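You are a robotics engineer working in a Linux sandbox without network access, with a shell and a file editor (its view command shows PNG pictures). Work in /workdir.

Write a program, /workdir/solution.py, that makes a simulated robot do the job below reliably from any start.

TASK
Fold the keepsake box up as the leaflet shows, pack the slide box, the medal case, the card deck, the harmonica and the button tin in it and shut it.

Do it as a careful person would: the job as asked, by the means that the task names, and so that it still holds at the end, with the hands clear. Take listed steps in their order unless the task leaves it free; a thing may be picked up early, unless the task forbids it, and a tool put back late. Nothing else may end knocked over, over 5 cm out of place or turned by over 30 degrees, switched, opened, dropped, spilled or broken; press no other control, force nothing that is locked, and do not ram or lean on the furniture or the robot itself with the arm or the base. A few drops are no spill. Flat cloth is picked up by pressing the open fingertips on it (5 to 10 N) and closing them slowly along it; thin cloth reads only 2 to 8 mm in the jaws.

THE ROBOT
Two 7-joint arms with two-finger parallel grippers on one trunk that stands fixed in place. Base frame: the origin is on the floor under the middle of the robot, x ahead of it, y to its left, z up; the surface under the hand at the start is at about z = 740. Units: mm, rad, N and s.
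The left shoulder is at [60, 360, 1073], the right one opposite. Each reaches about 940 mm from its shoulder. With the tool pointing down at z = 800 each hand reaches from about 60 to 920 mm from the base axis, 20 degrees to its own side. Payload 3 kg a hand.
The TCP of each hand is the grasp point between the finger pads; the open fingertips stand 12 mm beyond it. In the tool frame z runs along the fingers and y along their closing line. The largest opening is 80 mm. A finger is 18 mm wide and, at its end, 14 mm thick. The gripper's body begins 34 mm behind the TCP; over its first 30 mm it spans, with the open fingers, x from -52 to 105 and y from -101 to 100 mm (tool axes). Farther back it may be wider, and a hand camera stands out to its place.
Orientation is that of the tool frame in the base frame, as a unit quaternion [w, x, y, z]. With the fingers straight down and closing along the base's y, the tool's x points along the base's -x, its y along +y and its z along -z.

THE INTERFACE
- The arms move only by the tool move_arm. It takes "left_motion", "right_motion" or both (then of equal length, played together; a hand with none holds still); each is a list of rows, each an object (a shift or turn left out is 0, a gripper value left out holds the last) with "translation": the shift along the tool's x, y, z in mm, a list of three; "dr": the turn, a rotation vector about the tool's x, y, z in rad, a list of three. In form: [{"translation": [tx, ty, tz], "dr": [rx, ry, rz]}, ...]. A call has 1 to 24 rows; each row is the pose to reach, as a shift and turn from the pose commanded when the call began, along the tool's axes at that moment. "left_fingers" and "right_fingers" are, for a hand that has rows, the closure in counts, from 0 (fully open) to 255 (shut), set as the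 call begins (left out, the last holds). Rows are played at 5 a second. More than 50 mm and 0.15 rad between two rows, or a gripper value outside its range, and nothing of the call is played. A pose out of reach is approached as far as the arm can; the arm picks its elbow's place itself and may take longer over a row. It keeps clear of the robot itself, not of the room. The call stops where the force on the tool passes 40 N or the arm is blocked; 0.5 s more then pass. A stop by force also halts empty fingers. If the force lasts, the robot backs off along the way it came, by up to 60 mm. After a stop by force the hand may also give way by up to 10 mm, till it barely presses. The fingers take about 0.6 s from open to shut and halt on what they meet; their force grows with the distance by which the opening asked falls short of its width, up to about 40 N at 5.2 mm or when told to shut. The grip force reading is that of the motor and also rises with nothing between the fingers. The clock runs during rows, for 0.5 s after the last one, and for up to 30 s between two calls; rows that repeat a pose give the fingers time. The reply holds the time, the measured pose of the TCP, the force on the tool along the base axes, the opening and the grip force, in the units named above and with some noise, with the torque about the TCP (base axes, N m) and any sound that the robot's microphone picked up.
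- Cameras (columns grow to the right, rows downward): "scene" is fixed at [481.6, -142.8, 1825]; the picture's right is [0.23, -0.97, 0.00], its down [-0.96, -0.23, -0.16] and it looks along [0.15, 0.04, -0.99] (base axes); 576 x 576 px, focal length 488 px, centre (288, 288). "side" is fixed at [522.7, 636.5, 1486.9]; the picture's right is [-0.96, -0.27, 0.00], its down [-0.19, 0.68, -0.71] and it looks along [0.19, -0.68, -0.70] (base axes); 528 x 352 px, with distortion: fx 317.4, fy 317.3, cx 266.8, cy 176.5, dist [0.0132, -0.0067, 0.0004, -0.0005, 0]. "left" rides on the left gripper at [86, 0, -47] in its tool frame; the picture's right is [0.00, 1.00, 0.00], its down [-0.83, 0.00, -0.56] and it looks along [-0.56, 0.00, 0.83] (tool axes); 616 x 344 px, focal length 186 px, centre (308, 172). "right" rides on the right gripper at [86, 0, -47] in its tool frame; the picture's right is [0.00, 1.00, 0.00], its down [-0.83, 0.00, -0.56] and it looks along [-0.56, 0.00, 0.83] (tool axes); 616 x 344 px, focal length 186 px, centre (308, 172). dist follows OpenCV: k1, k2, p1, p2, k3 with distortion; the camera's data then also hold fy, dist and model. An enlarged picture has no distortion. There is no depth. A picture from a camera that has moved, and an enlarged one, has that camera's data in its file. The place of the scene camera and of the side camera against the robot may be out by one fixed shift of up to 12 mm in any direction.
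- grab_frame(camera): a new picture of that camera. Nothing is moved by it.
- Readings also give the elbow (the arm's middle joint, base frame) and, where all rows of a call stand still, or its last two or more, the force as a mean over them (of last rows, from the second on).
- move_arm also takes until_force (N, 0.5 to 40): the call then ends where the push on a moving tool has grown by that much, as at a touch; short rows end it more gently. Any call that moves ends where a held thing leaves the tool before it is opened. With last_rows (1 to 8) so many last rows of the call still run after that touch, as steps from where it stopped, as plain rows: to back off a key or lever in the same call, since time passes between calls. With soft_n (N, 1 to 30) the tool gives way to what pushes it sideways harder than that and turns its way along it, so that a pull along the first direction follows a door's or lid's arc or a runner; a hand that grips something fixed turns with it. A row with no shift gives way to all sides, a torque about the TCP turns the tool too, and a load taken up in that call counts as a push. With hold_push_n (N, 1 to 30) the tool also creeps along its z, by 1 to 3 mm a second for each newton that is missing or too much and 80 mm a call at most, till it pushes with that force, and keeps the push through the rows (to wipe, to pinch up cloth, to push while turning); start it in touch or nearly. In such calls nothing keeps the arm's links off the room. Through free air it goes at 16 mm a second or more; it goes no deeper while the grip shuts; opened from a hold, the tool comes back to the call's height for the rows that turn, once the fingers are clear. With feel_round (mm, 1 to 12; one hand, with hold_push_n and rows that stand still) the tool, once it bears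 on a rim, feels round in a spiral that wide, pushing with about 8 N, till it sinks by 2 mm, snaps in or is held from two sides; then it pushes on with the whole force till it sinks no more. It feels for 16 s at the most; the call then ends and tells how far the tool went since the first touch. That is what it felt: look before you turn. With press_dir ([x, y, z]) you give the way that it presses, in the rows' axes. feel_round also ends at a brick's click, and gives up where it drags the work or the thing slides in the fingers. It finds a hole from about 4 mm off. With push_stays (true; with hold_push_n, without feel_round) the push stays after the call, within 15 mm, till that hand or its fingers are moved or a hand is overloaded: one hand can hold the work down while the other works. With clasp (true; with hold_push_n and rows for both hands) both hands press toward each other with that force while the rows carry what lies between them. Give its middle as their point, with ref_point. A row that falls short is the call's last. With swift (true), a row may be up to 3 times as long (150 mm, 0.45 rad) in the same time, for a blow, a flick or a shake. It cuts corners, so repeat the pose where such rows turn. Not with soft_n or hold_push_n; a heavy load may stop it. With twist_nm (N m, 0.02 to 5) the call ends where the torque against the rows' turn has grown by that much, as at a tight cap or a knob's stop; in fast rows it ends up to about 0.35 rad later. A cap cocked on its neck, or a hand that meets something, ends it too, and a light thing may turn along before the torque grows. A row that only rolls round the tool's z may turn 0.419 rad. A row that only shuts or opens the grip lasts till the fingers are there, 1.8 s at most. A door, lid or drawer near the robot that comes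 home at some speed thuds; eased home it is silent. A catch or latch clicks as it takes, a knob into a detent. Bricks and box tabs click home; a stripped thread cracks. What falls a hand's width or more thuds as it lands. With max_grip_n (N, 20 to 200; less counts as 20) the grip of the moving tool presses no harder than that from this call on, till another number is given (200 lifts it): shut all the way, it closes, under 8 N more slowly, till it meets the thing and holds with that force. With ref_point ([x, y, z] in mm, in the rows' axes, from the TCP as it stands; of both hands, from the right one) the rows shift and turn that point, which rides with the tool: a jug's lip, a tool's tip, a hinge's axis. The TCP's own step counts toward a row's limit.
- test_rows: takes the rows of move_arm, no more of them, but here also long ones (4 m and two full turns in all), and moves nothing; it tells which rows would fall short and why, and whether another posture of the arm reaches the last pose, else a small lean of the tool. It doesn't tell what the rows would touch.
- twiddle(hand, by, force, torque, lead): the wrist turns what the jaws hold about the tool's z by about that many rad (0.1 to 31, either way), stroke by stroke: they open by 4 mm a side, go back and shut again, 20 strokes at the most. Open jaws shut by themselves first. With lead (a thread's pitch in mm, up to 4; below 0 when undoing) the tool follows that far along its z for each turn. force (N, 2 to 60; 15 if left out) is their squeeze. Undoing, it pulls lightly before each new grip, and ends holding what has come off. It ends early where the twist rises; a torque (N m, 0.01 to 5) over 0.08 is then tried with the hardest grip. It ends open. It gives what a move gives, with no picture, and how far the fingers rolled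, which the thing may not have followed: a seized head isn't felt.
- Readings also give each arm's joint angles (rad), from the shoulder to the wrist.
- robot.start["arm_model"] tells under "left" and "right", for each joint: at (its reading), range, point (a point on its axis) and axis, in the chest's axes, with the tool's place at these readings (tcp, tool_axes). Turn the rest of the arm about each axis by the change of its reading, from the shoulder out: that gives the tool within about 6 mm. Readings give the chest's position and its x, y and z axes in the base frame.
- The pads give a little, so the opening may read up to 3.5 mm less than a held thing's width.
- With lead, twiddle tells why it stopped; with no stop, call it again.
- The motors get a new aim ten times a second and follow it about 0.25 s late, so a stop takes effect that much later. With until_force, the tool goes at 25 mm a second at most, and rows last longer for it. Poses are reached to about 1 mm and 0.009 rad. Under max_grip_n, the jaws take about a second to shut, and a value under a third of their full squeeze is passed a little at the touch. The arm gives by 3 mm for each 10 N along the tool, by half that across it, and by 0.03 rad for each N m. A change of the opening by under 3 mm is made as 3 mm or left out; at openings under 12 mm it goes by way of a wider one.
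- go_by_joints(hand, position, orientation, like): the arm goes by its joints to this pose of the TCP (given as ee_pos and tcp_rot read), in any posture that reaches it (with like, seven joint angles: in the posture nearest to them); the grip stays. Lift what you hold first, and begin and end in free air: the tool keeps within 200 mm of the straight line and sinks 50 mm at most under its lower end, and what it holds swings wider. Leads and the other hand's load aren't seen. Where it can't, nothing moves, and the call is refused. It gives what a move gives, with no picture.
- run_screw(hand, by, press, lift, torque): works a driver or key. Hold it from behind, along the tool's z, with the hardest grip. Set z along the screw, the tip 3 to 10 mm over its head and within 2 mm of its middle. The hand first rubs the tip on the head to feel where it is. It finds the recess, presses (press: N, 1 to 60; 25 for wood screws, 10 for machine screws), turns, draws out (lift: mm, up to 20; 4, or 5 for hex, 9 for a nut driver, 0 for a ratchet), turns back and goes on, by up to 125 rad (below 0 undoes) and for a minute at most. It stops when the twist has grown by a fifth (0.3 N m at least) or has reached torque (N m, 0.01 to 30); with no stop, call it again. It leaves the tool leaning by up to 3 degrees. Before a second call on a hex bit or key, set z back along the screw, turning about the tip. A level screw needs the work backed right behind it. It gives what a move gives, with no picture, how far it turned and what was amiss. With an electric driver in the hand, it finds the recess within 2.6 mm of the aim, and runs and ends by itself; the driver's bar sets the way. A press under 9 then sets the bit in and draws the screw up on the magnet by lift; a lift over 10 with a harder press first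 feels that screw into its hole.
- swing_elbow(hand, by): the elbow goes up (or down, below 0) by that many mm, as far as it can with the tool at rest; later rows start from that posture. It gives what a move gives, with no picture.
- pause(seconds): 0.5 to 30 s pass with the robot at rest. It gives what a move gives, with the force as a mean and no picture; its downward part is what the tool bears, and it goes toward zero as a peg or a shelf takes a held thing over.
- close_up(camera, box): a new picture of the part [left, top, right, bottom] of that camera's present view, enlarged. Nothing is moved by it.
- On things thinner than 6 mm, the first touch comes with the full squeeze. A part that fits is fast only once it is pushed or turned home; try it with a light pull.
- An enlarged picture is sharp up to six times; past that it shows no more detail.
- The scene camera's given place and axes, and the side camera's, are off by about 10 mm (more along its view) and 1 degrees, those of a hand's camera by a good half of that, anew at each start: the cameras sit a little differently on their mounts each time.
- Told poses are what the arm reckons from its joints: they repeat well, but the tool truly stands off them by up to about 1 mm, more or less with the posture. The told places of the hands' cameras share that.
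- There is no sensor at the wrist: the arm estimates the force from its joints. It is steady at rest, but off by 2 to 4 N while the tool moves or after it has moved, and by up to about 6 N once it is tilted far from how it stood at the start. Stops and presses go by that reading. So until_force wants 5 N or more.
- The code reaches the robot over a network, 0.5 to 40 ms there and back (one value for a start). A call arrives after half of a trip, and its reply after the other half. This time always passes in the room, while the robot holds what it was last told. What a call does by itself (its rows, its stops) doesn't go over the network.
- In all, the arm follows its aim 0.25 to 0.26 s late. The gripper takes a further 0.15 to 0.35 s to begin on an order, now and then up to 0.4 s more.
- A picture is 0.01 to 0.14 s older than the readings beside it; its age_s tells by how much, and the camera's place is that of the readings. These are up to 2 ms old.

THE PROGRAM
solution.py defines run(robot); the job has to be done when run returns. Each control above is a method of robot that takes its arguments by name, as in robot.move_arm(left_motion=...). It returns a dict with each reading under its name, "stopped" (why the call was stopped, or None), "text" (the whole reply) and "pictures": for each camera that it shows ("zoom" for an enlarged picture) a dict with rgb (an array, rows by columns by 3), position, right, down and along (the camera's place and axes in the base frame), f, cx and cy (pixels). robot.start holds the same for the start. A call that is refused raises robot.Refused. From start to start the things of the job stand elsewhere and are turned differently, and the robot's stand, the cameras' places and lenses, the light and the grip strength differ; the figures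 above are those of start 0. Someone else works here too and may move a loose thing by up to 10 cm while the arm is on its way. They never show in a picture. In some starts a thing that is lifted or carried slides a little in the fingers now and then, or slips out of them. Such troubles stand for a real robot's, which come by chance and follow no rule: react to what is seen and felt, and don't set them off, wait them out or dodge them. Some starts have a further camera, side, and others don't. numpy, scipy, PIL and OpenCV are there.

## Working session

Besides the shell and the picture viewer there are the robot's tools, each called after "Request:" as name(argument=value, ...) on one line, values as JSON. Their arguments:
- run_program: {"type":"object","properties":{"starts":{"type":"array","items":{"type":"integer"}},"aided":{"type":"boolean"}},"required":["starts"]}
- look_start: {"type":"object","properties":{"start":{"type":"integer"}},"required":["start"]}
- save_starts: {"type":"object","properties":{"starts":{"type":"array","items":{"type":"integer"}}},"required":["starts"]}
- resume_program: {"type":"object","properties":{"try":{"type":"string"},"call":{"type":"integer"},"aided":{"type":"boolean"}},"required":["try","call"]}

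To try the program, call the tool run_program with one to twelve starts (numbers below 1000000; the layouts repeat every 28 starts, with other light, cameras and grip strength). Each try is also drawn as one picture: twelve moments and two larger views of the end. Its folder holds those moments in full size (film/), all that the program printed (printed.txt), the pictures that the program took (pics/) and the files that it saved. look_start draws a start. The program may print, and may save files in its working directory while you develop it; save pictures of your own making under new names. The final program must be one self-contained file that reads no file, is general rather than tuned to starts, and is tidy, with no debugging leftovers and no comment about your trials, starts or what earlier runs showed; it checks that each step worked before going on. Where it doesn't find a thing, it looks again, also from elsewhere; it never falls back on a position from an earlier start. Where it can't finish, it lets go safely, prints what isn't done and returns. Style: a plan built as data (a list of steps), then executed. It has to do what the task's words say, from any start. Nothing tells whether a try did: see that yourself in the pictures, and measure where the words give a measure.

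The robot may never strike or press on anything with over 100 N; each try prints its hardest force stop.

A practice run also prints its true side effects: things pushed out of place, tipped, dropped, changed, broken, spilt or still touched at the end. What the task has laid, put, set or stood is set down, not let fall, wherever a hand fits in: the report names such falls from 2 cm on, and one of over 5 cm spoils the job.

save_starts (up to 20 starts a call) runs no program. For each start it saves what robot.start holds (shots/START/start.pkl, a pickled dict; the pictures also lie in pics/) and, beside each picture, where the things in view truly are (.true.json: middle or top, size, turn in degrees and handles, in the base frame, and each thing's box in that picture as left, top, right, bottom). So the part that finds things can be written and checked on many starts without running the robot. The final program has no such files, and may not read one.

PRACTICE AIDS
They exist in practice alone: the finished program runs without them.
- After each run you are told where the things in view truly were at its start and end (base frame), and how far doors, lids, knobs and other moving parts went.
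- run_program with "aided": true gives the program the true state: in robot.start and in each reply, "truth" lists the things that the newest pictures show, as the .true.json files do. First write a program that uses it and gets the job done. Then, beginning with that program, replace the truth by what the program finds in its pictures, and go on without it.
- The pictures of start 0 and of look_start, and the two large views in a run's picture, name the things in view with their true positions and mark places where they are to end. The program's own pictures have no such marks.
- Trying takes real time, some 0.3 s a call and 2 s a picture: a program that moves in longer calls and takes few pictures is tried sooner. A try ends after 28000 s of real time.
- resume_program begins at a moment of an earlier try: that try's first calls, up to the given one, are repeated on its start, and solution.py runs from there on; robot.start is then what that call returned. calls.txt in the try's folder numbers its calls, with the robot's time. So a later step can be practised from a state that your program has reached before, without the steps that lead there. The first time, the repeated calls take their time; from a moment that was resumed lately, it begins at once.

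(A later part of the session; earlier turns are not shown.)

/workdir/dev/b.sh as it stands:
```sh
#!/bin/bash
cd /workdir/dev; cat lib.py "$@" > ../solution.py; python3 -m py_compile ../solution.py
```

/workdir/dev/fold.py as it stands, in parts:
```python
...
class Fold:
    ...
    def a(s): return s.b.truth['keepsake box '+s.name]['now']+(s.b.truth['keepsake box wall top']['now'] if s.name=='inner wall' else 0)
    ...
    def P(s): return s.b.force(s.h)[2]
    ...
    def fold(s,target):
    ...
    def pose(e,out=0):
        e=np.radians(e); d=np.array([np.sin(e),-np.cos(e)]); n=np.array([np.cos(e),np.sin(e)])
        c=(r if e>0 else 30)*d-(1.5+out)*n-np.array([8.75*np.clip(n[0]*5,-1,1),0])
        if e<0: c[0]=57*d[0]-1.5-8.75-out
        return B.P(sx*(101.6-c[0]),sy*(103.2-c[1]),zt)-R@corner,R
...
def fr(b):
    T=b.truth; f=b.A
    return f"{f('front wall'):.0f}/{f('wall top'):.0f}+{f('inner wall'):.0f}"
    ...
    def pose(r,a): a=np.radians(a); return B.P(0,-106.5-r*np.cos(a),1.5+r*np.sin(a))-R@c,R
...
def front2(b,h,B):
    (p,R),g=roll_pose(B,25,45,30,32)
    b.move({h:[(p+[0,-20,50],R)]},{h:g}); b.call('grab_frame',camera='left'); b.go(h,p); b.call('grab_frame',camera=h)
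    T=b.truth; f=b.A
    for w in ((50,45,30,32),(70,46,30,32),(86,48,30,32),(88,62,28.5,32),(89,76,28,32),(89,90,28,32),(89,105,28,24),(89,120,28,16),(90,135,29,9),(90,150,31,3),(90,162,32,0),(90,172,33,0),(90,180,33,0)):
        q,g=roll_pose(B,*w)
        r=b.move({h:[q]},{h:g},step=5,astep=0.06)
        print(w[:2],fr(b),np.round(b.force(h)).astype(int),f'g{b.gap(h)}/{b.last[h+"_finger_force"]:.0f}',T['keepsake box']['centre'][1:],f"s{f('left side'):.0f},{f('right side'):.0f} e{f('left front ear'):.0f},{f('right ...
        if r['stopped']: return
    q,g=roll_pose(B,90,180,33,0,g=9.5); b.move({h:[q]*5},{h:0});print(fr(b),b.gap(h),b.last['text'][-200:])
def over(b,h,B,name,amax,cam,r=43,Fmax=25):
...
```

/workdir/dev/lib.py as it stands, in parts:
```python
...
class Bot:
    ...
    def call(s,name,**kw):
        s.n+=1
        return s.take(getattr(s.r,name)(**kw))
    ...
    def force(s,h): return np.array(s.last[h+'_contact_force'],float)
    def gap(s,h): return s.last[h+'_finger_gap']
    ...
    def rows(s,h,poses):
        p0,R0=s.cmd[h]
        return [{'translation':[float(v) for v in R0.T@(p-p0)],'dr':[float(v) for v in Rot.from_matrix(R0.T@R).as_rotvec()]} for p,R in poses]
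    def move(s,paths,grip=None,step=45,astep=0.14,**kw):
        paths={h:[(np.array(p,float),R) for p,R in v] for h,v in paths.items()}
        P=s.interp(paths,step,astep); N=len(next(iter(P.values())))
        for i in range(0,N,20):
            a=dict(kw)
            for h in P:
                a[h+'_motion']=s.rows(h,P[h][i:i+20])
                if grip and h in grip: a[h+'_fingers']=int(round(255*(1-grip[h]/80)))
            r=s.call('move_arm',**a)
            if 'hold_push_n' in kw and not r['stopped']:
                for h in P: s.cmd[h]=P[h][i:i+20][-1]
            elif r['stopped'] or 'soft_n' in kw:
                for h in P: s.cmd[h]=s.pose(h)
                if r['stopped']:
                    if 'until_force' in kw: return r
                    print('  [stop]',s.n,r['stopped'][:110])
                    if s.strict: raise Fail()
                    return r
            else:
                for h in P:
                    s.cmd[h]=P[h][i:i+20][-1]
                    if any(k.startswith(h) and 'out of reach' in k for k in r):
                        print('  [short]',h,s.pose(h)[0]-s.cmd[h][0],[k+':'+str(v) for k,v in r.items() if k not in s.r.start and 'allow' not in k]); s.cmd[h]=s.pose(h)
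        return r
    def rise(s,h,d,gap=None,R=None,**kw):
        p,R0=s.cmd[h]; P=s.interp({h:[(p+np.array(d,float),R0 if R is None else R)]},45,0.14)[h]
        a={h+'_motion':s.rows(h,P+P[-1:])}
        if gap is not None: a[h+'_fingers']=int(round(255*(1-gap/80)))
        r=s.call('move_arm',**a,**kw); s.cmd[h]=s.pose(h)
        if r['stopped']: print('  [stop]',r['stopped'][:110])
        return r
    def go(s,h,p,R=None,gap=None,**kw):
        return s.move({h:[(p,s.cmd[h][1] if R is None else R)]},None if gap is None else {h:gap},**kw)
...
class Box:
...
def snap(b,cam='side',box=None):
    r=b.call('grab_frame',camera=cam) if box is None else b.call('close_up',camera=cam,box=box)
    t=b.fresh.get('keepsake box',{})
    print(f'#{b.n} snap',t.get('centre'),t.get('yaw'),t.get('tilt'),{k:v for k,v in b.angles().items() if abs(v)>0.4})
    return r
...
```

Request:
resume_program(try="051_start10", call=461, aided=true)

```text
start 10: the program crashed; ended at 760 s after 30 calls; force stops 0; side effects: keep box is still touched; keep box front is still touched; keep box inner is still touched; picture: runs/052_start10/film.png
truly, at the start (base frame, mm): keepsake box middle [622.0, -43.0, 741.0], turned -4.0 degrees; slide box middle [656.0, 464.0, 750.0], turned 52.0 degrees; keepsake box inside top [622.0, -42.0, 743.0], turned -4.0 degrees; medal case middle [811.0, 419.0, 750.0], turned -10.0 degrees; card deck middle [537.0, -503.0, 749.0], turned -175.0 degrees; harmonica middle [652.0, -360.0, 749.0], turned 114.0 degrees; button tin middle [883.0, -291.0, 750.0], turned -138.0 degrees; keepsake box inner wall middle [607.0, -232.0, 741.0], turned to 0.0 degrees (shut 90.0, open 0.0); keepsake box left front ear middle [485.0, -166.0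, 741.0], turned to -0.0 degrees (shut 90.0, open 0.0); keepsake box wall top middle [610.0, -204.0, 741.0], turned to -0.0 degrees (shut 90.0, open 0.0); keepsake box left back ear middle [505.0, 97.0, 741.0], turned to 0.0 degrees (shut 90.0, open 0.0); keepsake box back wall middle [632.0, 88.0, 741.0], turned to -0.0 degrees (shut 90.0, open 0.0); keepsake box front wall middle [612.0, -175.0, 741.0], turned to -0.0 degrees (shut 90.0, open 0.0); keepsake box left lid wing middle [524.0, 227.0, 741.0], turned to 0.0 degrees (shut 90.0, open 0.0); keepsake box lid middle [641.0, 215.0, 741.0], turned to 0.0 degrees (shut 90.0, open 0.0); keepsake box left side middle [495.0, -34.0, 741.0], turned to 0.0 degrees (shut 90.0, open 0.0)
truly, at the end (base frame, mm): keepsake box middle [636.0, -8.0, 741.0], turned 0.0 degrees; slide box middle [656.0, 464.0, 750.0], turned 52.0 degrees; keepsake box inside top [636.0, -7.0, 743.0], turned 0.0 degrees; medal case middle [811.0, 419.0, 750.0], turned -10.0 degrees; card deck middle [537.0, -503.0, 749.0], turned -175.0 degrees; harmonica middle [652.0, -360.0, 749.0], turned 114.0 degrees; button tin middle [883.0, -291.0, 750.0], turned -138.0 degrees; keepsake box inner wall middle [635.0, -97.0, 780.0], turned to 127.4 degrees (shut 90.0, open 0.0); keepsake box wall top middle [635.0, -115.0, 796.0], turned to 11.0 degrees (shut 90.0, open 0.0); keepsake box front wall middle [635.0, -115.0, 767.0], turned to 89.7 degrees (shut 90.0, open 0.0); keepsake box back wall middle [637.0, 124.0, 741.0], turned to 0.0 degrees (shut 90.0, open 0.0); keepsake box left front ear middle [562.0, -111.0, 768.0], turned to 89.6 degrees (shut 90.0, open 0.0); keepsake box left back ear middle [563.0, 96.0, 768.0], turned to 88.4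 degrees (shut 90.0, open 0.0); keepsake box right back ear middle [711.0, 96.0, 769.0], turned to 86.3 degrees (shut 90.0, open 0.0); keepsake box left side middle [534.0, -8.0, 767.0], turned to 88.1 degrees (shut 90.0, open 0.0); keepsake box right side middle [739.0, -9.0, 767.0], turned to 86.5 degrees (shut 90.0, open 0.0)
truly, parts that move: keepsake box inner wall turns from 90 (shut) to 0 (open) degrees: 0 at the start, 0 to 127.4 on the way, 127.4 at the end; keepsake box left front ear turns from 90 (shut) to 0 (open) degrees: -0 at the start, -0 to 90 on the way, 89.6 at the end; keepsake box wall top turns from 90 (shut) to 0 (open) degrees: -0 at the start, -0 to 15.3 on the way, 11 at the end; keepsake box left back ear turns from 90 (shut) to 0 (open) degrees: 0 at the start, 0 to 88.8 on the way, 88.4 at the end; keepsake box back wall turns from 90 (shut) to 0 (open) degrees: -0 at the start, -0.1 to 0.8 on the way, 0 at the end; keepsake box front wall turns from 90 (shut) to 0 (open) degrees: -0 at the start, -0.2 to 90.5 on the way, 89.7 at the end; keepsake box left lid wing turns from 90 (shut) to 0 (open) degrees: 0 at the start, 0 to 0.1 on the way, 0.1 at the end; keepsake box lid turns from 90 (shut) to 0 (open) degrees: 0 at the start, 0 to 0.1 on the way, -0 at the end
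0/2+65
['g3.0 0/2+65', '10:10/2+59 F-1,-4', '25:21/2+54 F-4,-3', '45:43/2+40 F-2,-4', '65:64/1+29 F-3,-3', '80:79/1+20 F-2,-4', '88:87/0+15 F-3,-4'] rest 48/2+35 [636.0, -9.0, 741.0]
CALL 15
(50, 45) 51/2+45 [ 2  0 -2] g51.8/0 [-9.0, 741.0] s88,86 e86,84 []
(70, 46) 65/4+53 [ 1 -1 -1] g51.8/0 [-9.0, 741.0] s88,86 e87,84 []
(86, 48) 74/5+63 [0 1 0] g51.8/0 [-9.0, 741.0] s88,86 e88,84 []
(88, 62) 75/7+76 [1 1 0] g51.8/0 [-9.0, 741.0] s88,86 e88,84 []
(89, 76) 90/6+70 [ 0 -2  2] g35.4/1 [-9.0, 741.0] s88,86 e90,84 []
(89, 90) 90/8+81 [2 0 3] g38.6/1 [-9.0, 741.0] s88,86 e90,84 []
(89, 105) 90/9+98 [2 0 1] g34.8/2 [-8.0, 741.0] s88,86 e90,84 []
(89, 120) 90/10+108 [-2 -4  5] g30.0/5 [-8.0, 741.0] s88,86 e90,84 []
(90, 135) 90/11+119 [ 1 -2  5] g29.2/2 [-8.0, 741.0] s88,86 e90,84 []
  [stop] 30 stopped in row 2 (right hand): the held thing left the tool; the commanded pose is now the measured one
Traceback (most recent call last):
  File "solution.py", line 344, in run
    front2(b,h,B); snap(b,'right')
    ~~~~~~^^^^^^^
  File "solution.py", line 306, in front2
    r=b.move({h:[q]},{h:g},step=5,astep=0.06)
  File "solution.py", line 59, in move
    if s.strict: raise Fail()
                 ^^^^^^^^^^^^
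<run_path>.Fail
```

```bash
cd /workdir && python3 - <<'E'
s=open('dev/fold.py').read()
s=s.replace("""        r=b.move({h:[q]},{h:g},step=5,astep=0.06)
""","""        b.strict=False
        for k in range(4):
            r=b.move({h:[q]},{h:g},step=5,astep=0.06)
            if 'held thing' not in (r['stopped'] or ''): break
""").replace("(90,150,31,3),(90,162,32,0),(90,172,33,0),(90,180,33,0)):","(90,143,30,6),(90,150,31,3),(90,156,32,0),(90,162,32,0),(90,168,33,0),(90,174,33,0),(90,180,33,0)):")
s=s.replace("b.move({h:[q]*5},{h:0});print(fr(b),b.gap(h),b.last['text'][-200:])","b.move({h:[q]*5},{h:0});print(fr(b),b.gap(h),[k+str(b.last[k]) for k in b.last if k not in b.r.start and 'allow' not in k and 'still' not in k])")
open('dev/fold.py','w').write(s)
E
cat > dev/e17.py <<'E'
def run(robot):
    b=Bot(robot); b.k=2.5; h='right'
    b.call('grab_frame',camera='scene'); B=Box(b); print(fr(b))
    b.rise(h,[0,-60,10])
    front2(b,h,B); snap(b,'right')
    b.move({h:[b.cmd[h]]*4},{h:30});print(fr(b))
E
dev/b.sh fold.py e17.py
```

```text
(no output)
```

Request:
resume_program(try="052_start10", call=476, aided=true)

```text
start 10: the program ran to its end; ended at 773 s after 26 calls; force stops 0; side effects: keep box is still touched; keep box inner is still touched; picture: runs/053_start10/film.png
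truly, at the start (base frame, mm): keepsake box middle [622.0, -43.0, 741.0], turned -4.0 degrees; slide box middle [656.0, 464.0, 750.0], turned 52.0 degrees; keepsake box inside top [622.0, -42.0, 743.0], turned -4.0 degrees; medal case middle [811.0, 419.0, 750.0], turned -10.0 degrees; card deck middle [537.0, -503.0, 749.0], turned -175.0 degrees; harmonica middle [652.0, -360.0, 749.0], turned 114.0 degrees; button tin middle [883.0, -291.0, 750.0], turned -138.0 degrees; keepsake box inner wall middle [607.0, -232.0, 741.0], turned to 0.0 degrees (shut 90.0, open 0.0); keepsake box left front ear middle [485.0, -166.0, 741.0], turned to -0.0 degrees (shut 90.0, open 0.0); keepsake box wall top middle [610.0, -204.0, 741.0], turned to -0.0 degrees (shut 90.0, open 0.0); keepsake box left back ear middle [505.0, 97.0, 741.0], turned to 0.0 degrees (shut 90.0, open 0.0); keepsake box back wall middle [632.0, 88.0, 741.0], turned to -0.0 degrees (shut 90.0, open 0.0); keepsake box front wall middle [612.0, -175.0, 741.0], turned to -0.0 degrees (shut 90.0, open 0.0); keepsake box left lid wing middle [524.0, 227.0, 741.0], turned to 0.0 degrees (shut 90.0, open 0.0); keepsake box lid middle [641.0, 215.0, 741.0], turned to 0.0 degrees (shut 90.0, open 0.0); keepsake box left side middle [495.0, -34.0, 741.0], turned to 0.0 degrees (shut 90.0, open 0.0)
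truly, at the end (base frame, mm): keepsake box middle [636.0, -9.0, 741.0], turned 0.0 degrees; slide box middle [656.0, 464.0, 750.0], turned 52.0 degrees; keepsake box inside top [636.0, -7.0, 743.0], turned 0.0 degrees; medal case middle [811.0, 419.0, 750.0], turned -10.0 degrees; card deck middle [537.0, -503.0, 749.0], turned -175.0 degrees; harmonica middle [652.0, -360.0, 749.0], turned 114.0 degrees; button tin middle [883.0, -291.0, 750.0], turned -138.0 degrees; keepsake box front wall middle [635.0, -116.0, 767.0], turned to 89.2 degrees (shut 90.0, open 0.0); keepsake box inner wall middle [635.0, -103.0, 774.0], turned to 116.7 degrees (shut 90.0, open 0.0); keepsake box wall top middle [635.0, -114.0, 795.0], turned to 43.5 degrees (shut 90.0, open 0.0); keepsake box back wall middle [637.0, 123.0, 741.0], turned to 0.0 degrees (shut 90.0, open 0.0); keepsake box left front ear middle [562.0, -112.0, 768.0], turned to 89.6 degrees (shut 90.0, open 0.0); keepsake box left back ear middle [563.0, 96.0, 768.0], turned to 88.4 degrees (shut 90.0, open 0.0); keepsake box right back ear middle [710.0, 96.0, 768.0], turned to 86.2 degrees (shut 90.0, open 0.0); keepsake box left side middle [534.0, -8.0, 767.0], turned to 88.9 degrees (shut 90.0, open 0.0); keepsake box right side middle [738.0, -10.0, 767.0], turned to 88.6 degrees (shut 90.0, open 0.0)
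truly, parts that move: keepsake box inner wall turns from 90 (shut) to 0 (open) degrees: 0 at the start, 0 to 132 on the way, 116.7 at the end; keepsake box left front ear turns from 90 (shut) to 0 (open) degrees: -0 at the start, -0 to 90 on the way, 89.6 at the end; keepsake box wall top turns from 90 (shut) to 0 (open) degrees: -0 at the start, -0 to 57.1 on the way, 43.5 at the end; keepsake box left back ear turns from 90 (shut) to 0 (open) degrees: 0 at the start, 0 to 88.4 on the way, 88.4 at the end; keepsake box back wall turns from 90 (shut) to 0 (open) degrees: -0 at the start, -0 to 0.8 on the way, 0 at the end; keepsake box front wall turns from 90 (shut) to 0 (open) degrees: -0 at the start, -0 to 90.6 on the way, 89.2 at the end; keepsake box left lid wing turns from 90 (shut) to 0 (open) degrees: 0 at the start, 0 to 0 on the way, 0 at the end; keepsake box lid turns from 90 (shut) to 0 (open) degrees: 0 at the start, 0 to 0 on the way, -0 at the end
48/nan+35
(50, 45) 50/2+45 [ 2  0 -1] g51.8/0 [-9.0, 741.0] s88,86 e86,84 []
(70, 46) 64/4+53 [ 1  0 -2] g51.8/0 [-9.0, 741.0] s88,86 e87,84 []
(86, 48) 73/5+63 [0 2 0] g51.8/0 [-9.0, 741.0] s88,86 e88,84 []
(88, 62) 74/7+77 [0 1 0] g51.8/0 [-9.0, 741.0] s88,86 e88,84 []
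(89, 76) 90/6+70 [ 0 -1  2] g35.1/1 [-9.0, 741.0] s88,86 e90,84 []
(89, 90) 90/8+80 [2 1 3] g38.3/1 [-9.0, 741.0] s88,86 e90,84 []
(89, 105) 90/9+94 [0 0 2] g35.6/0 [-9.0, 741.0] s88,86 e90,84 []
(89, 120) 90/11+105 [0 0 3] g31.9/0 [-9.0, 741.0] s88,86 e90,84 []
(90, 135) 90/11+117 [0 0 4] g29.4/2 [-9.0, 741.0] s88,86 e90,84 []
(90, 143) 90/14+130 [ 2 -2  4] g21.9/11 [-9.0, 741.0] s88,86 e90,84 []
  [stop] 17 stopped in row 1 (right hand): the held thing left the tool; the commanded pose is now the measured one
(90, 150) 90/16+131 [0 2 2] g24.6/2 [-9.0, 741.0] s88,87 e90,84 []
(90, 156) 90/17+132 [3 5 3] g23.0/4 [-9.0, 741.0] s88,87 e90,84 []
(90, 162) 90/22+132 [2 7 1] g20.8/10 [-9.0, 741.0] s88,88 e90,84 []
(90, 168) 90/32+129 [2 6 5] g17.8/6 [-9.0, 741.0] s88,88 e90,84 []
(90, 174) 90/44+125 [2 5 3] g14.0/4 [-9.0, 741.0] s89,88 e90,84 []
(90, 180) 90/50+124 [1 5 4] g11.3/9 [-9.0, 741.0] s89,88 e90,84 []
91/57+122 8.9 ['left_mean force[-1.69, -0.11, 27.53]', 'right_mean force[-0.13, 2.71, 2.63]']
#25 snap [636.0, -9.0, 741.0] 0.0 0 {'inner wall': 121.9, 'front wall': 90.6, 'wall top': 57.1, 'left front ear': 90.0, 'left back ear': 88.4, 'right back ear': 86.2, 'left side': 88.9, 'right side': 88.5}
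89/44+117
```

```bash
cd /workdir && cat > dev/e18.py <<'E'
def extra(b): return [k+':'+str(b.last[k]) for k in b.last if k not in b.r.start and 'allow' not in k and 'still' not in k and 'mean' not in k]
def run(robot):
    b=Bot(robot); b.k=2.5; h='right'; b.strict=False
    b.call('grab_frame',camera=h); print(fr(b),b.pose(h)[0],b.gap(h))
    b.move({h:[b.cmd[h]]*4},{h:12}); b.move({h:[b.cmd[h]]*4},{h:9});print(fr(b),b.gap(h),b.last[h+'_finger_force'])
    for k in range(8):
        p,R=b.cmd[h]; b.go(h,p-[0,0,3]); print(round(b.pose(h)[0][2]-752,1),fr(b),b.force(h),b.gap(h),b.last[h+'_finger_force'],extra(b))
        if b.force(h)[2]>25: break
    b.rise(h,[0,0,3]);b.move({h:[b.cmd[h]]*4},{h:40});print(fr(b)); b.rise(h,[0,0,90]); snap(b,'right'); snap(b,'side')
E
dev/b.sh fold.py e18.py; tail -4 runs/053_start10/calls.txt
```

```text
499 768.8 s move_arm
500 770.3 s move_arm
501 770.3 s grab_frame
502 772.9 s move_arm
```

Request:
resume_program(try="053_start10", call=501, aided=true)

```text
start 10: the program ran to its end; ended at 783 s after 14 calls; force stops 0; side effects: keep box is still touched; picture: runs/054_start10/film.png
truly, at the start (base frame, mm): keepsake box middle [622.0, -43.0, 741.0], turned -4.0 degrees; slide box middle [656.0, 464.0, 750.0], turned 52.0 degrees; keepsake box inside top [622.0, -42.0, 743.0], turned -4.0 degrees; medal case middle [811.0, 419.0, 750.0], turned -10.0 degrees; card deck middle [537.0, -503.0, 749.0], turned -175.0 degrees; harmonica middle [652.0, -360.0, 749.0], turned 114.0 degrees; button tin middle [883.0, -291.0, 750.0], turned -138.0 degrees; keepsake box inner wall middle [607.0, -232.0, 741.0], turned to 0.0 degrees (shut 90.0, open 0.0); keepsake box left front ear middle [485.0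, -166.0, 741.0], turned to -0.0 degrees (shut 90.0, open 0.0); keepsake box wall top middle [610.0, -204.0, 741.0], turned to -0.0 degrees (shut 90.0, open 0.0); keepsake box left back ear middle [505.0, 97.0, 741.0], turned to 0.0 degrees (shut 90.0, open 0.0); keepsake box back wall middle [632.0, 88.0, 741.0], turned to -0.0 degrees (shut 90.0, open 0.0); keepsake box front wall middle [612.0, -175.0, 741.0], turned to -0.0 degrees (shut 90.0, open 0.0); keepsake box left lid wing middle [524.0, 227.0, 741.0], turned to 0.0 degrees (shut 90.0, open 0.0); keepsake box lid middle [641.0, 215.0, 741.0], turned to 0.0 degrees (shut 90.0, open 0.0); keepsake box left side middle [495.0, -34.0, 741.0], turned to 0.0 degrees (shut 90.0, open 0.0)
truly, at the end (base frame, mm): keepsake box middle [636.0, -9.0, 741.0], turned 0.0 degrees; slide box middle [656.0, 464.0, 750.0], turned 52.0 degrees; keepsake box inside top [636.0, -7.0, 743.0], turned 0.0 degrees; medal case middle [811.0, 419.0, 750.0], turned -10.0 degrees; card deck middle [537.0, -503.0, 749.0], turned -175.0 degrees; harmonica middle [652.0, -360.0, 749.0], turned 114.0 degrees; button tin middle [883.0, -291.0, 750.0], turned -138.0 degrees; keepsake box back wall middle [637.0, 123.0, 741.0], turned to 0.0 degrees (shut 90.0, open 0.0); keepsake box inner wall middle [635.0, -124.0, 796.0], turned to 77.1 degrees (shut 90.0, open 0.0); keepsake box wall top middle [635.0, -147.0, 785.0], turned to 32.8 degrees (shut 90.0, open 0.0); keepsake box left back ear middle [563.0, 95.0, 767.0], turned to 88.4 degrees (shut 90.0, open 0.0); keepsake box right back ear middle [710.0, 96.0, 768.0], turned to 86.2 degrees (shut 90.0, open 0.0); keepsake box front wall middle [635.0, -131.0, 762.0], turned to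 52.1 degrees (shut 90.0, open 0.0); keepsake box left front ear middle [563.0, -113.0, 767.0], turned to 86.7 degrees (shut 90.0, open 0.0); keepsake box left side middle [534.0, -8.0, 767.0], turned to 89.1 degrees (shut 90.0, open 0.0); keepsake box right side middle [738.0, -10.0, 767.0], turned to 88.8 degrees (shut 90.0, open 0.0)
truly, parts that move: keepsake box inner wall turns from 90 (shut) to 0 (open) degrees: 0 at the start, 0 to 132 on the way, 77.1 at the end; keepsake box left front ear turns from 90 (shut) to 0 (open) degrees: -0 at the start, -0 to 90 on the way, 86.7 at the end; keepsake box wall top turns from 90 (shut) to 0 (open) degrees: -0 at the start, -0 to 59.8 on the way, 32.8 at the end; keepsake box left back ear turns from 90 (shut) to 0 (open) degrees: 0 at the start, 0 to 88.4 on the way, 88.4 at the end; keepsake box back wall turns from 90 (shut) to 0 (open) degrees: -0 at the start, -0 to -0 on the way, 0 at the end; keepsake box front wall turns from 90 (shut) to 0 (open) degrees: -0 at the start, -0 to 90.6 on the way, 52.1 at the end; keepsake box left lid wing turns from 90 (shut) to 0 (open) degrees: 0 at the start, 0 to 0 on the way, 0 at the end; keepsake box lid turns from 90 (shut) to 0 (open) degrees: 0 at the start, 0 to 0 on the way, 0 at the end
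91/57+122 [ 636.3 -111.8  772.9] 8.9
  [stop] 3 stopped in row 4 (right hand): the held thing left the tool; the commanded pose is now the measured one
90/56+122 9.5 9.7
  [stop] 4 stopped in row 1 (right hand): the held thing left the tool; the commanded pose is now the measured one
20.8 90/58+121 [ 2.2  2.  -1.5] 8.9 24.0 ['stopped in row 1 (right hand):the held thing left the tool; the commanded pose is now the measured one']
20.8 90/58+121 [-0.5  0.2  4.8] 8.9 23.5 []
20.7 90/59+121 [-3.3 -1.6 11.5] 8.9 23.9 []
20.7 90/59+120 [-6.7 -3.  17.8] 8.9 24.1 []
20.5 90/59+120 [-9.1 -4.4 24.1] 8.9 24.4 []
17.8 90/60+120 [-6.4 -4.5 25.2] 8.9 24.0 []
88/46+110
#13 snap [636.0, -9.0, 741.0] 0.0 0 {'inner wall': 77.1, 'wall top': 32.8, 'left back ear': 88.4, 'right back ear': 86.2, 'front wall': 52.1, 'left front ear': 86.7, 'left side': 89.1, 'right side': 88.8}
#14 snap [636.0, -9.0, 741.0] 0.0 0 {'inner wall': 77.1, 'wall top': 32.8, 'left back ear': 88.4, 'right back ear': 86.2, 'front wall': 52.1, 'left front ear': 86.7, 'left side': 89.1, 'right side': 88.8}
```

```bash
cd /workdir && python3 - <<'E'
s=open('dev/lib.py').read()
s=s.replace("""            r=s.call('move_arm',**a)
            if 'hold_push_n' in kw and""","""            r=s.call('move_arm',**a)
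            for k in range(3):
                if 'held thing left' not in (r['stopped'] or ''): break
                for h in P:
                    s.cmd[h]=s.pose(h); rest=P[h][i:i+20]
                    j=int(np.argmin([np.linalg.norm(p-s.cmd[h][0])+100*np.linalg.norm(R-s.cmd[h][1]) for p,R in rest]))
                    a[h+'_motion']=s.rows(h,rest[j:] if len(P)==1 else rest[-1:]*3)
                r=s.call('move_arm',**a)
            if 'hold_push_n' in kw and""")
open('dev/lib.py','w').write(s)
E
cat > dev/e18.py <<'E'
def extra(b): return [k+':'+str(b.last[k]) for k in b.last if k not in b.r.start and 'allow' not in k and 'still' not in k and 'mean' not in k]
def run(robot):
    b=Bot(robot); b.k=2.5; h='right'; b.strict=False
    b.call('grab_frame',camera=h)
    def pr(t): print(t,round(b.pose(h)[0][2]-752,1),fr(b),b.force(h),b.gap(h),b.last[h+'_finger_force'],extra(b))
    b.move({h:[b.cmd[h]]*4},{h:14}); pr('open')
    for k in range(8):
        p,R=b.cmd[h]; b.go(h,p-[0,0,3]); pr('down')
        if b.force(h)[2]>15: break
    b.move({h:[b.cmd[h]]*6},{h:0}); pr('shut')
    for k in range(3):
        if b.force(h)[2]>25: break
        p,R=b.cmd[h]; b.go(h,p-[0,0,2]); pr('down')
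    b.rise(h,[0,0,3]);b.move({h:[b.cmd[h]]*4},{h:40});print(fr(b)); b.rise(h,[0,0,90]); snap(b,'right'); snap(b,'side')
E
dev/b.sh fold.py e18.py
```

```text
(no output)
```

Request:
resume_program(try="053_start10", call=501, aided=true)

```text
start 10: the program ran to its end; ended at 785 s after 16 calls; force stops 0; side effects: keep box is still touched; picture: runs/055_start10/film.png
truly, at the start (base frame, mm): keepsake box middle [622.0, -43.0, 741.0], turned -4.0 degrees; slide box middle [656.0, 464.0, 750.0], turned 52.0 degrees; keepsake box inside top [622.0, -42.0, 743.0], turned -4.0 degrees; medal case middle [811.0, 419.0, 750.0], turned -10.0 degrees; card deck middle [537.0, -503.0, 749.0], turned -175.0 degrees; harmonica middle [652.0, -360.0, 749.0], turned 114.0 degrees; button tin middle [883.0, -291.0, 750.0], turned -138.0 degrees; keepsake box inner wall middle [607.0, -232.0, 741.0], turned to 0.0 degrees (shut 90.0, open 0.0); keepsake box left front ear middle [485.0, -166.0, 741.0], turned to -0.0 degrees (shut 90.0, open 0.0); keepsake box wall top middle [610.0, -204.0, 741.0], turned to -0.0 degrees (shut 90.0, open 0.0); keepsake box left back ear middle [505.0, 97.0, 741.0], turned to 0.0 degrees (shut 90.0, open 0.0); keepsake box back wall middle [632.0, 88.0, 741.0], turned to -0.0 degrees (shut 90.0, open 0.0); keepsake box front wall middle [612.0, -175.0, 741.0], turned to -0.0 degrees (shut 90.0, open 0.0); keepsake box left lid wing middle [524.0, 227.0, 741.0], turned to 0.0 degrees (shut 90.0, open 0.0); keepsake box lid middle [641.0, 215.0, 741.0], turned to 0.0 degrees (shut 90.0, open 0.0); keepsake box left side middle [495.0, -34.0, 741.0], turned to 0.0 degrees (shut 90.0, open 0.0)
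truly, at the end (base frame, mm): keepsake box middle [636.0, -9.0, 741.0], turned 0.0 degrees; slide box middle [656.0, 464.0, 750.0], turned 52.0 degrees; keepsake box inside top [636.0, -7.0, 743.0], turned 0.0 degrees; medal case middle [811.0, 419.0, 750.0], turned -10.0 degrees; card deck middle [537.0, -503.0, 749.0], turned -175.0 degrees; harmonica middle [652.0, -360.0, 749.0], turned 114.0 degrees; button tin middle [883.0, -291.0, 750.0], turned -138.0 degrees; keepsake box inner wall middle [635.0, -124.0, 797.0], turned to 77.1 degrees (shut 90.0, open 0.0); keepsake box back wall middle [637.0, 123.0, 741.0], turned to 0.0 degrees (shut 90.0, open 0.0); keepsake box wall top middle [635.0, -147.0, 785.0], turned to 32.1 degrees (shut 90.0, open 0.0); keepsake box left back ear middle [563.0, 95.0, 767.0], turned to 88.4 degrees (shut 90.0, open 0.0); keepsake box right back ear middle [710.0, 96.0, 768.0], turned to 86.2 degrees (shut 90.0, open 0.0); keepsake box front wall middle [635.0, -131.0, 762.0], turned to 52.1 degrees (shut 90.0, open 0.0); keepsake box left front ear middle [563.0, -113.0, 767.0], turned to 86.7 degrees (shut 90.0, open 0.0); keepsake box left side middle [534.0, -8.0, 767.0], turned to 89.1 degrees (shut 90.0, open 0.0); keepsake box right side middle [738.0, -10.0, 767.0], turned to 88.8 degrees (shut 90.0, open 0.0)
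truly, parts that move: keepsake box inner wall turns from 90 (shut) to 0 (open) degrees: 0 at the start, 0 to 123.5 on the way, 77.1 at the end; keepsake box left front ear turns from 90 (shut) to 0 (open) degrees: -0 at the start, -0 to 90 on the way, 86.7 at the end; keepsake box wall top turns from 90 (shut) to 0 (open) degrees: -0 at the start, -0 to 59.6 on the way, 32.1 at the end; keepsake box left back ear turns from 90 (shut) to 0 (open) degrees: 0 at the start, 0 to 88.4 on the way, 88.4 at the end; keepsake box back wall turns from 90 (shut) to 0 (open) degrees: -0 at the start, -0 to -0 on the way, 0 at the end; keepsake box front wall turns from 90 (shut) to 0 (open) degrees: -0 at the start, -0 to 90.6 on the way, 52.1 at the end; keepsake box left lid wing turns from 90 (shut) to 0 (open) degrees: 0 at the start, 0 to 0.1 on the way, 0.1 at the end; keepsake box lid turns from 90 (shut) to 0 (open) degrees: 0 at the start, 0 to 0 on the way, -0 at the end
open 21.6 90/48+123 [ 0.   2.9 -0.2] 14.6 1.6 []
down 18.4 90/49+124 [-1.5  4.2  1.8] 14.6 1.9 []
down 14.8 90/50+123 [-1.2  4.3  1.1] 14.6 2.6 []
down 11.6 90/51+123 [-2.1  4.1  1.3] 14.6 2.0 []
down 11.5 90/51+123 [-4.5  3.4  8.4] 14.6 2.0 []
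down 11.4 90/52+122 [-5.6  2.6 11.8] 14.3 1.3 []
down 11.2 90/54+120 [-6.7  2.  17.6] 14.3 0.2 []
shut 11.0 90/59+120 [-6.5  0.2 18. ] 8.9 24.1 []
down 11.0 90/59+120 [-10.3  -2.7  23.5] 8.9 24.0 []
down 11.0 90/59+120 [-12.3  -3.7  28.2] 8.9 24.1 []
89/47+112
#15 snap [636.0, -9.0, 741.0] 0.0 0 {'inner wall': 77.1, 'wall top': 32.1, 'left back ear': 88.4, 'right back ear': 86.2, 'left side': 89.1, 'right side': 88.8}
#16 snap [636.0, -9.0, 741.0] 0.0 0 {'inner wall': 77.1, 'wall top': 32.1, 'left back ear': 88.4, 'right back ear': 86.2, 'front wall': 52.1, 'left front ear': 86.7, 'left side': 89.1, 'right side': 88.8}
```

```bash
cd /workdir && cat > dev/e18.py <<'E'
def extra(b): return [k+':'+str(b.last[k]) for k in b.last if k not in b.r.start and 'allow' not in k and 'still' not in k and 'mean' not in k]
def run(robot):
    b=Bot(robot); b.k=2.5; h='right'; b.strict=False
    b.call('grab_frame',camera=h)
    def pr(t): print(t,round(b.pose(h)[0][2]-752,1),fr(b),b.force(h),b.gap(h),b.last[h+'_finger_force'],extra(b))
    p,R=b.cmd[h]; b.move({h:[(p+[0,4,0],R)]*4},{h:20}); pr('open')
    p,R=b.cmd[h]; b.go(h,p-[0,0,7]); pr('down')
    for k in range(7):
        p,R=b.cmd[h]; b.go(h,p+[0,0.8,-2.5]); pr('down')
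        if b.force(h)[2]>28: break
    for g in (17,14,11,0):
        p,R=b.cmd[h]; b.move({h:[(p-[0,1.5,0],R)]*5},{h:g}); pr('shut')
    b.rise(h,[0,0,3]);b.move({h:[b.cmd[h]]*4},{h:40});print(fr(b)); b.rise(h,[0,0,90]); snap(b,'right')
E
dev/b.sh fold.py e18.py
```

```text
(no output)
```

Request:
resume_program(try="053_start10", call=501, aided=true)

```text
start 10: the program ran to its end; ended at 788 s after 18 calls; force stops 1, the hardest at 40 N; side effects: keep box is still touched; picture: runs/056_start10/film.png
truly, at the start (base frame, mm): keepsake box middle [622.0, -43.0, 741.0], turned -4.0 degrees; slide box middle [656.0, 464.0, 750.0], turned 52.0 degrees; keepsake box inside top [622.0, -42.0, 743.0], turned -4.0 degrees; medal case middle [811.0, 419.0, 750.0], turned -10.0 degrees; card deck middle [537.0, -503.0, 749.0], turned -175.0 degrees; harmonica middle [652.0, -360.0, 749.0], turned 114.0 degrees; button tin middle [883.0, -291.0, 750.0], turned -138.0 degrees; keepsake box inner wall middle [607.0, -232.0, 741.0], turned to 0.0 degrees (shut 90.0, open 0.0); keepsake box left front ear middle [485.0, -166.0, 741.0], turned to -0.0 degrees (shut 90.0, open 0.0); keepsake box wall top middle [610.0, -204.0, 741.0], turned to -0.0 degrees (shut 90.0, open 0.0); keepsake box left back ear middle [505.0, 97.0, 741.0], turned to 0.0 degrees (shut 90.0, open 0.0); keepsake box back wall middle [632.0, 88.0, 741.0], turned to -0.0 degrees (shut 90.0, open 0.0); keepsake box front wall middle [612.0, -175.0, 741.0], turned to -0.0 degrees (shut 90.0, open 0.0); keepsake box left lid wing middle [524.0, 227.0, 741.0], turned to 0.0 degrees (shut 90.0, open 0.0); keepsake box lid middle [641.0, 215.0, 741.0], turned to 0.0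 degrees (shut 90.0, open 0.0); keepsake box left side middle [495.0, -34.0, 741.0], turned to 0.0 degrees (shut 90.0, open 0.0)
truly, at the end (base frame, mm): keepsake box middle [632.0, -6.0, 742.0], turned 0.0 degrees; slide box middle [656.0, 464.0, 750.0], turned 52.0 degrees; keepsake box inside top [632.0, -4.0, 743.0], turned 0.0 degrees; medal case middle [811.0, 419.0, 750.0], turned -10.0 degrees; card deck middle [537.0, -503.0, 749.0], turned -175.0 degrees; harmonica middle [652.0, -360.0, 749.0], turned 114.0 degrees; button tin middle [883.0, -291.0, 750.0], turned -138.0 degrees; keepsake box inner wall middle [632.0, -122.0, 790.0], turned to 75.7 degrees (shut 90.0, open 0.0); keepsake box wall top middle [632.0, -147.0, 782.0], turned to 46.1 degrees (shut 90.0, open 0.0); keepsake box back wall middle [633.0, 126.0, 741.0], turned to -0.0 degrees (shut 90.0, open 0.0); keepsake box right back ear middle [706.0, 99.0, 767.0], turned to 86.2 degrees (shut 90.0, open 0.0); keepsake box left back ear middle [560.0, 98.0, 767.0], turned to 88.3 degrees (shut 90.0, open 0.0); keepsake box right side middle [734.0, -6.0, 767.0], turned to 90.0 degrees (shut 90.0, open 0.0); keepsake box left side middle [531.0, -6.0, 767.0], turned to 90.0 degrees (shut 90.0, open 0.0); keepsake box lid middle [633.0, 253.0, 741.0], turned to 0.0 degrees (shut 90.0, open 0.0); keepsake box right lid wing middle [750.0, 256.0, 742.0], turned to 0.0 degrees (shut 90.0, open 0.0)
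truly, parts that move: keepsake box inner wall turns from 90 (shut) to 0 (open) degrees: 0 at the start, 0 to 122.2 on the way, 75.7 at the end; keepsake box left front ear turns from 90 (shut) to 0 (open) degrees: -0 at the start, -0 to 90.1 on the way, 87 at the end; keepsake box wall top turns from 90 (shut) to 0 (open) degrees: -0 at the start, -0 to 80.8 on the way, 46.1 at the end; keepsake box left back ear turns from 90 (shut) to 0 (open) degrees: 0 at the start, 0 to 88.4 on the way, 88.3 at the end; keepsake box back wall turns from 90 (shut) to 0 (open) degrees: -0 at the start, -0 to -0 on the way, -0 at the end; keepsake box front wall turns from 90 (shut) to 0 (open) degrees: -0 at the start, -0 to 90.6 on the way, 47.2 at the end; keepsake box left lid wing turns from 90 (shut) to 0 (open) degrees: 0 at the start, 0 to 0 on the way, 0 at the end; keepsake box lid turns from 90 (shut) to 0 (open) degrees: 0 at the start, 0 to 0 on the way, 0 at the end
open 19.6 90/46+119 [-0.3  1.4  0.9] 20.5 1.2 []
down 12.4 90/45+122 [-0.5  1.7  0.7] 20.2 0.8 []
down 12.1 90/45+122 [-3.  -0.6  5. ] 20.2 0.8 []
down 12.1 90/45+122 [-4.4 -1.   8.8] 20.2 1.3 []
down 11.5 90/50+116 [-5.4 -2.5 12.9] 20.2 0.7 []
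down 11.1 90/57+109 [-8.1 -4.6 17.6] 20.0 0.3 []
down 10.2 90/65+101 [-10.1  -5.4  21.1] 20.5 1.9 []
down 9.4 90/74+91 [-11.6  -6.1  24.7] 21.3 3.3 []
down 8.8 90/79+86 [-15.8  -9.3  30.5] 21.6 4.0 []
shut 8.8 89/81+86 [-11.4  -6.7  28.1] 20.5 14.0 []
shut 8.8 89/81+86 [-12.2  -5.6  27.8] 20.0 22.8 []
shut 8.8 89/81+87 [-8.9 -2.1 27.1] 20.0 22.9 []
shut 8.9 89/80+87 [-9.8 -0.4 26.4] 19.7 22.5 []
88/61+99
  [stop] stopped in row 3 (left hand): the force on the tool passed its limit at 40 N (the readings are from after the 
#18 snap [632.0, -6.0, 742.0] 0.0 0 {'inner wall': 75.7, 'wall top': 46.1, 'right back ear': 86.2, 'left back ear': 88.3, 'right side': 90.0, 'left side': 90.0}
```

```bash
cd /workdir && cat > dev/e18.py <<'E'
def extra(b): return [k+':'+str(b.last[k]) for k in b.last if k not in b.r.start and 'allow' not in k and 'still' not in k and 'mean' not in k]
def run(robot):
    b=Bot(robot); b.k=2.5; h='right'; b.strict=False
    b.call('grab_frame',camera=h)
    def pr(t): print(t,round(b.pose(h)[0][2]-752,1),fr(b),b.force(h),b.force('left')[:2],b.gap(h),b.last[h+'_finger_force'],extra(b))
    p,R=b.cmd[h]; b.move({h:[(p+[0,4,0],R)]*4},{h:20}); pr('open')
    p,R=b.cmd[h]; b.go(h,p-[0,0,7]); pr('down')
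    for k in range(4):
        p,R=b.cmd[h]; b.go(h,p+[-1,1.2,-4.3]); pr('down')
        if b.force(h)[2]>27: break
    b.call('pause',seconds=3)
    p,R=b.cmd[h]; b.go(h,p+[1,-3,0.45*(b.force(h)[2]-14)]); pr('up')
    for g in (15,0):
        p,R=b.cmd[h]; b.move({h:[(p-[0,2.5,0],R)]*5},{h:g}); pr('shut')
    for k in range(5):
        p,R=b.cmd[h]; b.go(h,p+[-0.5,0,-2.5]); pr('down')
        if b.force(h)[2]>28: break
    p,R=b.cmd[h]; b.move({h:[(p+[0,0,0.3*b.force(h)[2]],R)]*4},{h:40});pr('open'); b.rise(h,[0,0,90]); snap(b,'right')
E
dev/b.sh fold.py e18.py
```

```text
(no output)
```

Request:
resume_program(try="053_start10", call=501, aided=true)

```text
start 10: the program ran to its end; ended at 787 s after 17 calls; force stops 0; side effects: keep box is still touched; picture: runs/057_start10/film.png
truly, at the start (base frame, mm): keepsake box middle [622.0, -43.0, 741.0], turned -4.0 degrees; slide box middle [656.0, 464.0, 750.0], turned 52.0 degrees; keepsake box inside top [622.0, -42.0, 743.0], turned -4.0 degrees; medal case middle [811.0, 419.0, 750.0], turned -10.0 degrees; card deck middle [537.0, -503.0, 749.0], turned -175.0 degrees; harmonica middle [652.0, -360.0, 749.0], turned 114.0 degrees; button tin middle [883.0, -291.0, 750.0], turned -138.0 degrees; keepsake box inner wall middle [607.0, -232.0, 741.0], turned to 0.0 degrees (shut 90.0, open 0.0); keepsake box left front ear middle [485.0, -166.0, 741.0], turned to -0.0 degrees (shut 90.0, open 0.0); keepsake box wall top middle [610.0, -204.0, 741.0], turned to -0.0 degrees (shut 90.0, open 0.0); keepsake box left back ear middle [505.0, 97.0, 741.0], turned to 0.0 degrees (shut 90.0, open 0.0); keepsake box back wall middle [632.0, 88.0, 741.0], turned to -0.0 degrees (shut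 90.0, open 0.0); keepsake box front wall middle [612.0, -175.0, 741.0], turned to -0.0 degrees (shut 90.0, open 0.0); keepsake box left lid wing middle [524.0, 227.0, 741.0], turned to 0.0 degrees (shut 90.0, open 0.0); keepsake box lid middle [641.0, 215.0, 741.0], turned to 0.0 degrees (shut 90.0, open 0.0); keepsake box left side middle [495.0, -34.0, 741.0], turned to 0.0 degrees (shut 90.0, open 0.0)
truly, at the end (base frame, mm): keepsake box middle [636.0, -9.0, 741.0], turned 0.0 degrees; slide box middle [656.0, 464.0, 750.0], turned 52.0 degrees; keepsake box inside top [636.0, -7.0, 743.0], turned 0.0 degrees; medal case middle [811.0, 419.0, 750.0], turned -10.0 degrees; card deck middle [537.0, -503.0, 749.0], turned -175.0 degrees; harmonica middle [652.0, -360.0, 749.0], turned 114.0 degrees; button tin middle [883.0, -291.0, 750.0], turned -138.0 degrees; keepsake box back wall middle [637.0, 123.0, 741.0], turned to 0.0 degrees (shut 90.0, open 0.0); keepsake box inner wall middle [635.0, -122.0, 793.0], turned to 76.7 degrees (shut 90.0, open 0.0); keepsake box wall top middle [635.0, -147.0, 785.0], turned to 41.8 degrees (shut 90.0, open 0.0); keepsake box left back ear middle [563.0, 95.0, 767.0], turned to 88.4 degrees (shut 90.0, open 0.0); keepsake box right back ear middle [710.0, 95.0, 767.0], turned to 86.2 degrees (shut 90.0, open 0.0); keepsake box left side middle [534.0, -8.0, 767.0], turned to 89.0 degrees (shut 90.0, open 0.0); keepsake box right side middle [738.0, -10.0, 767.0], turned to 89.0 degrees (shut 90.0, open 0.0); keepsake box lid middle [638.0, 250.0, 741.0], turned to -0.0 degrees (shut 90.0, open 0.0); keepsake box left lid wing middle [521.0, 255.0, 742.0], turned to 0.1 degrees (shut 90.0, open 0.0)
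truly, parts that move: keepsake box inner wall turns from 90 (shut) to 0 (open) degrees: 0 at the start, 0 to 122.2 on the way, 76.7 at the end; keepsake box left front ear turns from 90 (shut) to 0 (open) degrees: -0 at the start, -0 to 90.1 on the way, 86.6 at the end; keepsake box wall top turns from 90 (shut) to 0 (open) degrees: -0 at the start, -0 to 79.1 on the way, 41.8 at the end; keepsake box left back ear turns from 90 (shut) to 0 (open) degrees: 0 at the start, 0 to 88.4 on the way, 88.4 at the end; keepsake box back wall turns from 90 (shut) to 0 (open) degrees: -0 at the start, -0 to -0 on the way, 0 at the end; keepsake box front wall turns from 90 (shut) to 0 (open) degrees: -0 at the start, -0 to 90.6 on the way, 52.1 at the end; keepsake box left lid wing turns from 90 (shut) to 0 (open) degrees: 0 at the start, 0 to 0.1 on the way, 0.1 at the end; keepsake box lid turns from 90 (shut) to 0 (open) degrees: 0 at the start, 0 to 0 on the way, -0 at the end
open 19.6 90/46+119 [-0.3  1.4  0.9] [-1.8 -0.1] 20.5 1.2 []
down 12.4 90/45+122 [-0.5  1.7  0.7] [-2.  -0.5] 20.2 0.8 []
down 12.1 90/46+121 [-2.7 -1.5  7. ] [-1.5  0. ] 20.2 1.2 []
down 11.4 90/51+115 [-4.3 -2.8 14.1] [-0.6 -0.3] 20.2 0.3 []
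down 10.4 90/64+102 [-3.4 -4.  20.4] [-0.6 -0.1] 20.0 1.1 []
down 9.1 90/76+90 [-3.  -6.1 25.2] [-2.5  0.9] 21.1 3.3 []
up 8.8 90/79+87 [-1.3  1.  16.6] [-2.9  1.1] 20.5 2.0 []
shut 9.1 89/79+90 [-0.6  4.4 16.1] [-2.8  0.9] 19.2 14.8 []
shut 9.2 89/77+92 [ 1.   9.1 15.3] [-2.8  0.7] 18.4 23.9 []
down 9.3 89/77+93 [-1.4  6.2 20.7] [-1.9  0.4] 17.8 22.9 []
down 9.4 89/76+94 [-0.7  6.6 25.2] [-1.6  0.2] 17.6 23.0 []
down 9.4 89/76+94 [-1.8  5.9 28.9] [-2.1  0.5] 17.6 22.2 []
open 9.5 88/74+84 [ 4.8  6.3 13.4] [-2.9  0.8] 39.7 0.6 []
#17 snap [636.0, -9.0, 741.0] 0.0 0 {'inner wall': 76.7, 'wall top': 41.8, 'left back ear': 88.4, 'right back ear': 86.2, 'left side': 89.0, 'right side': 89.0}
```

```bash
cd /workdir && python3 - <<'E'
s=open('dev/e18.py').read()
s=s.replace("(p+[0,4,0],R)]*4},{h:20})","(p+[0,1,0],R)]*4},{h:13.5})").replace("for k in range(4):","for k in range(5):").replace("b.force(h)[2]>27","b.force(h)[2]>24")
s=s.replace("""    p,R=b.cmd[h]; b.go(h,p+[1,-3,0.45*(b.force(h)[2]-14)]); pr('up')
    for g in (15,0):
        p,R=b.cmd[h]; b.move({h:[(p-[0,2.5,0],R)]*5},{h:g}); pr('shut')
""","""    pr('wait')
    for g in (0,):
        p,R=b.cmd[h]; b.move({h:[(p-[0,3,-2],R)]*5},{h:g}); pr('shut')
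""")
open('dev/e18.py','w').write(s)
E
dev/b.sh fold.py e18.py
```

```text
(no output)
```

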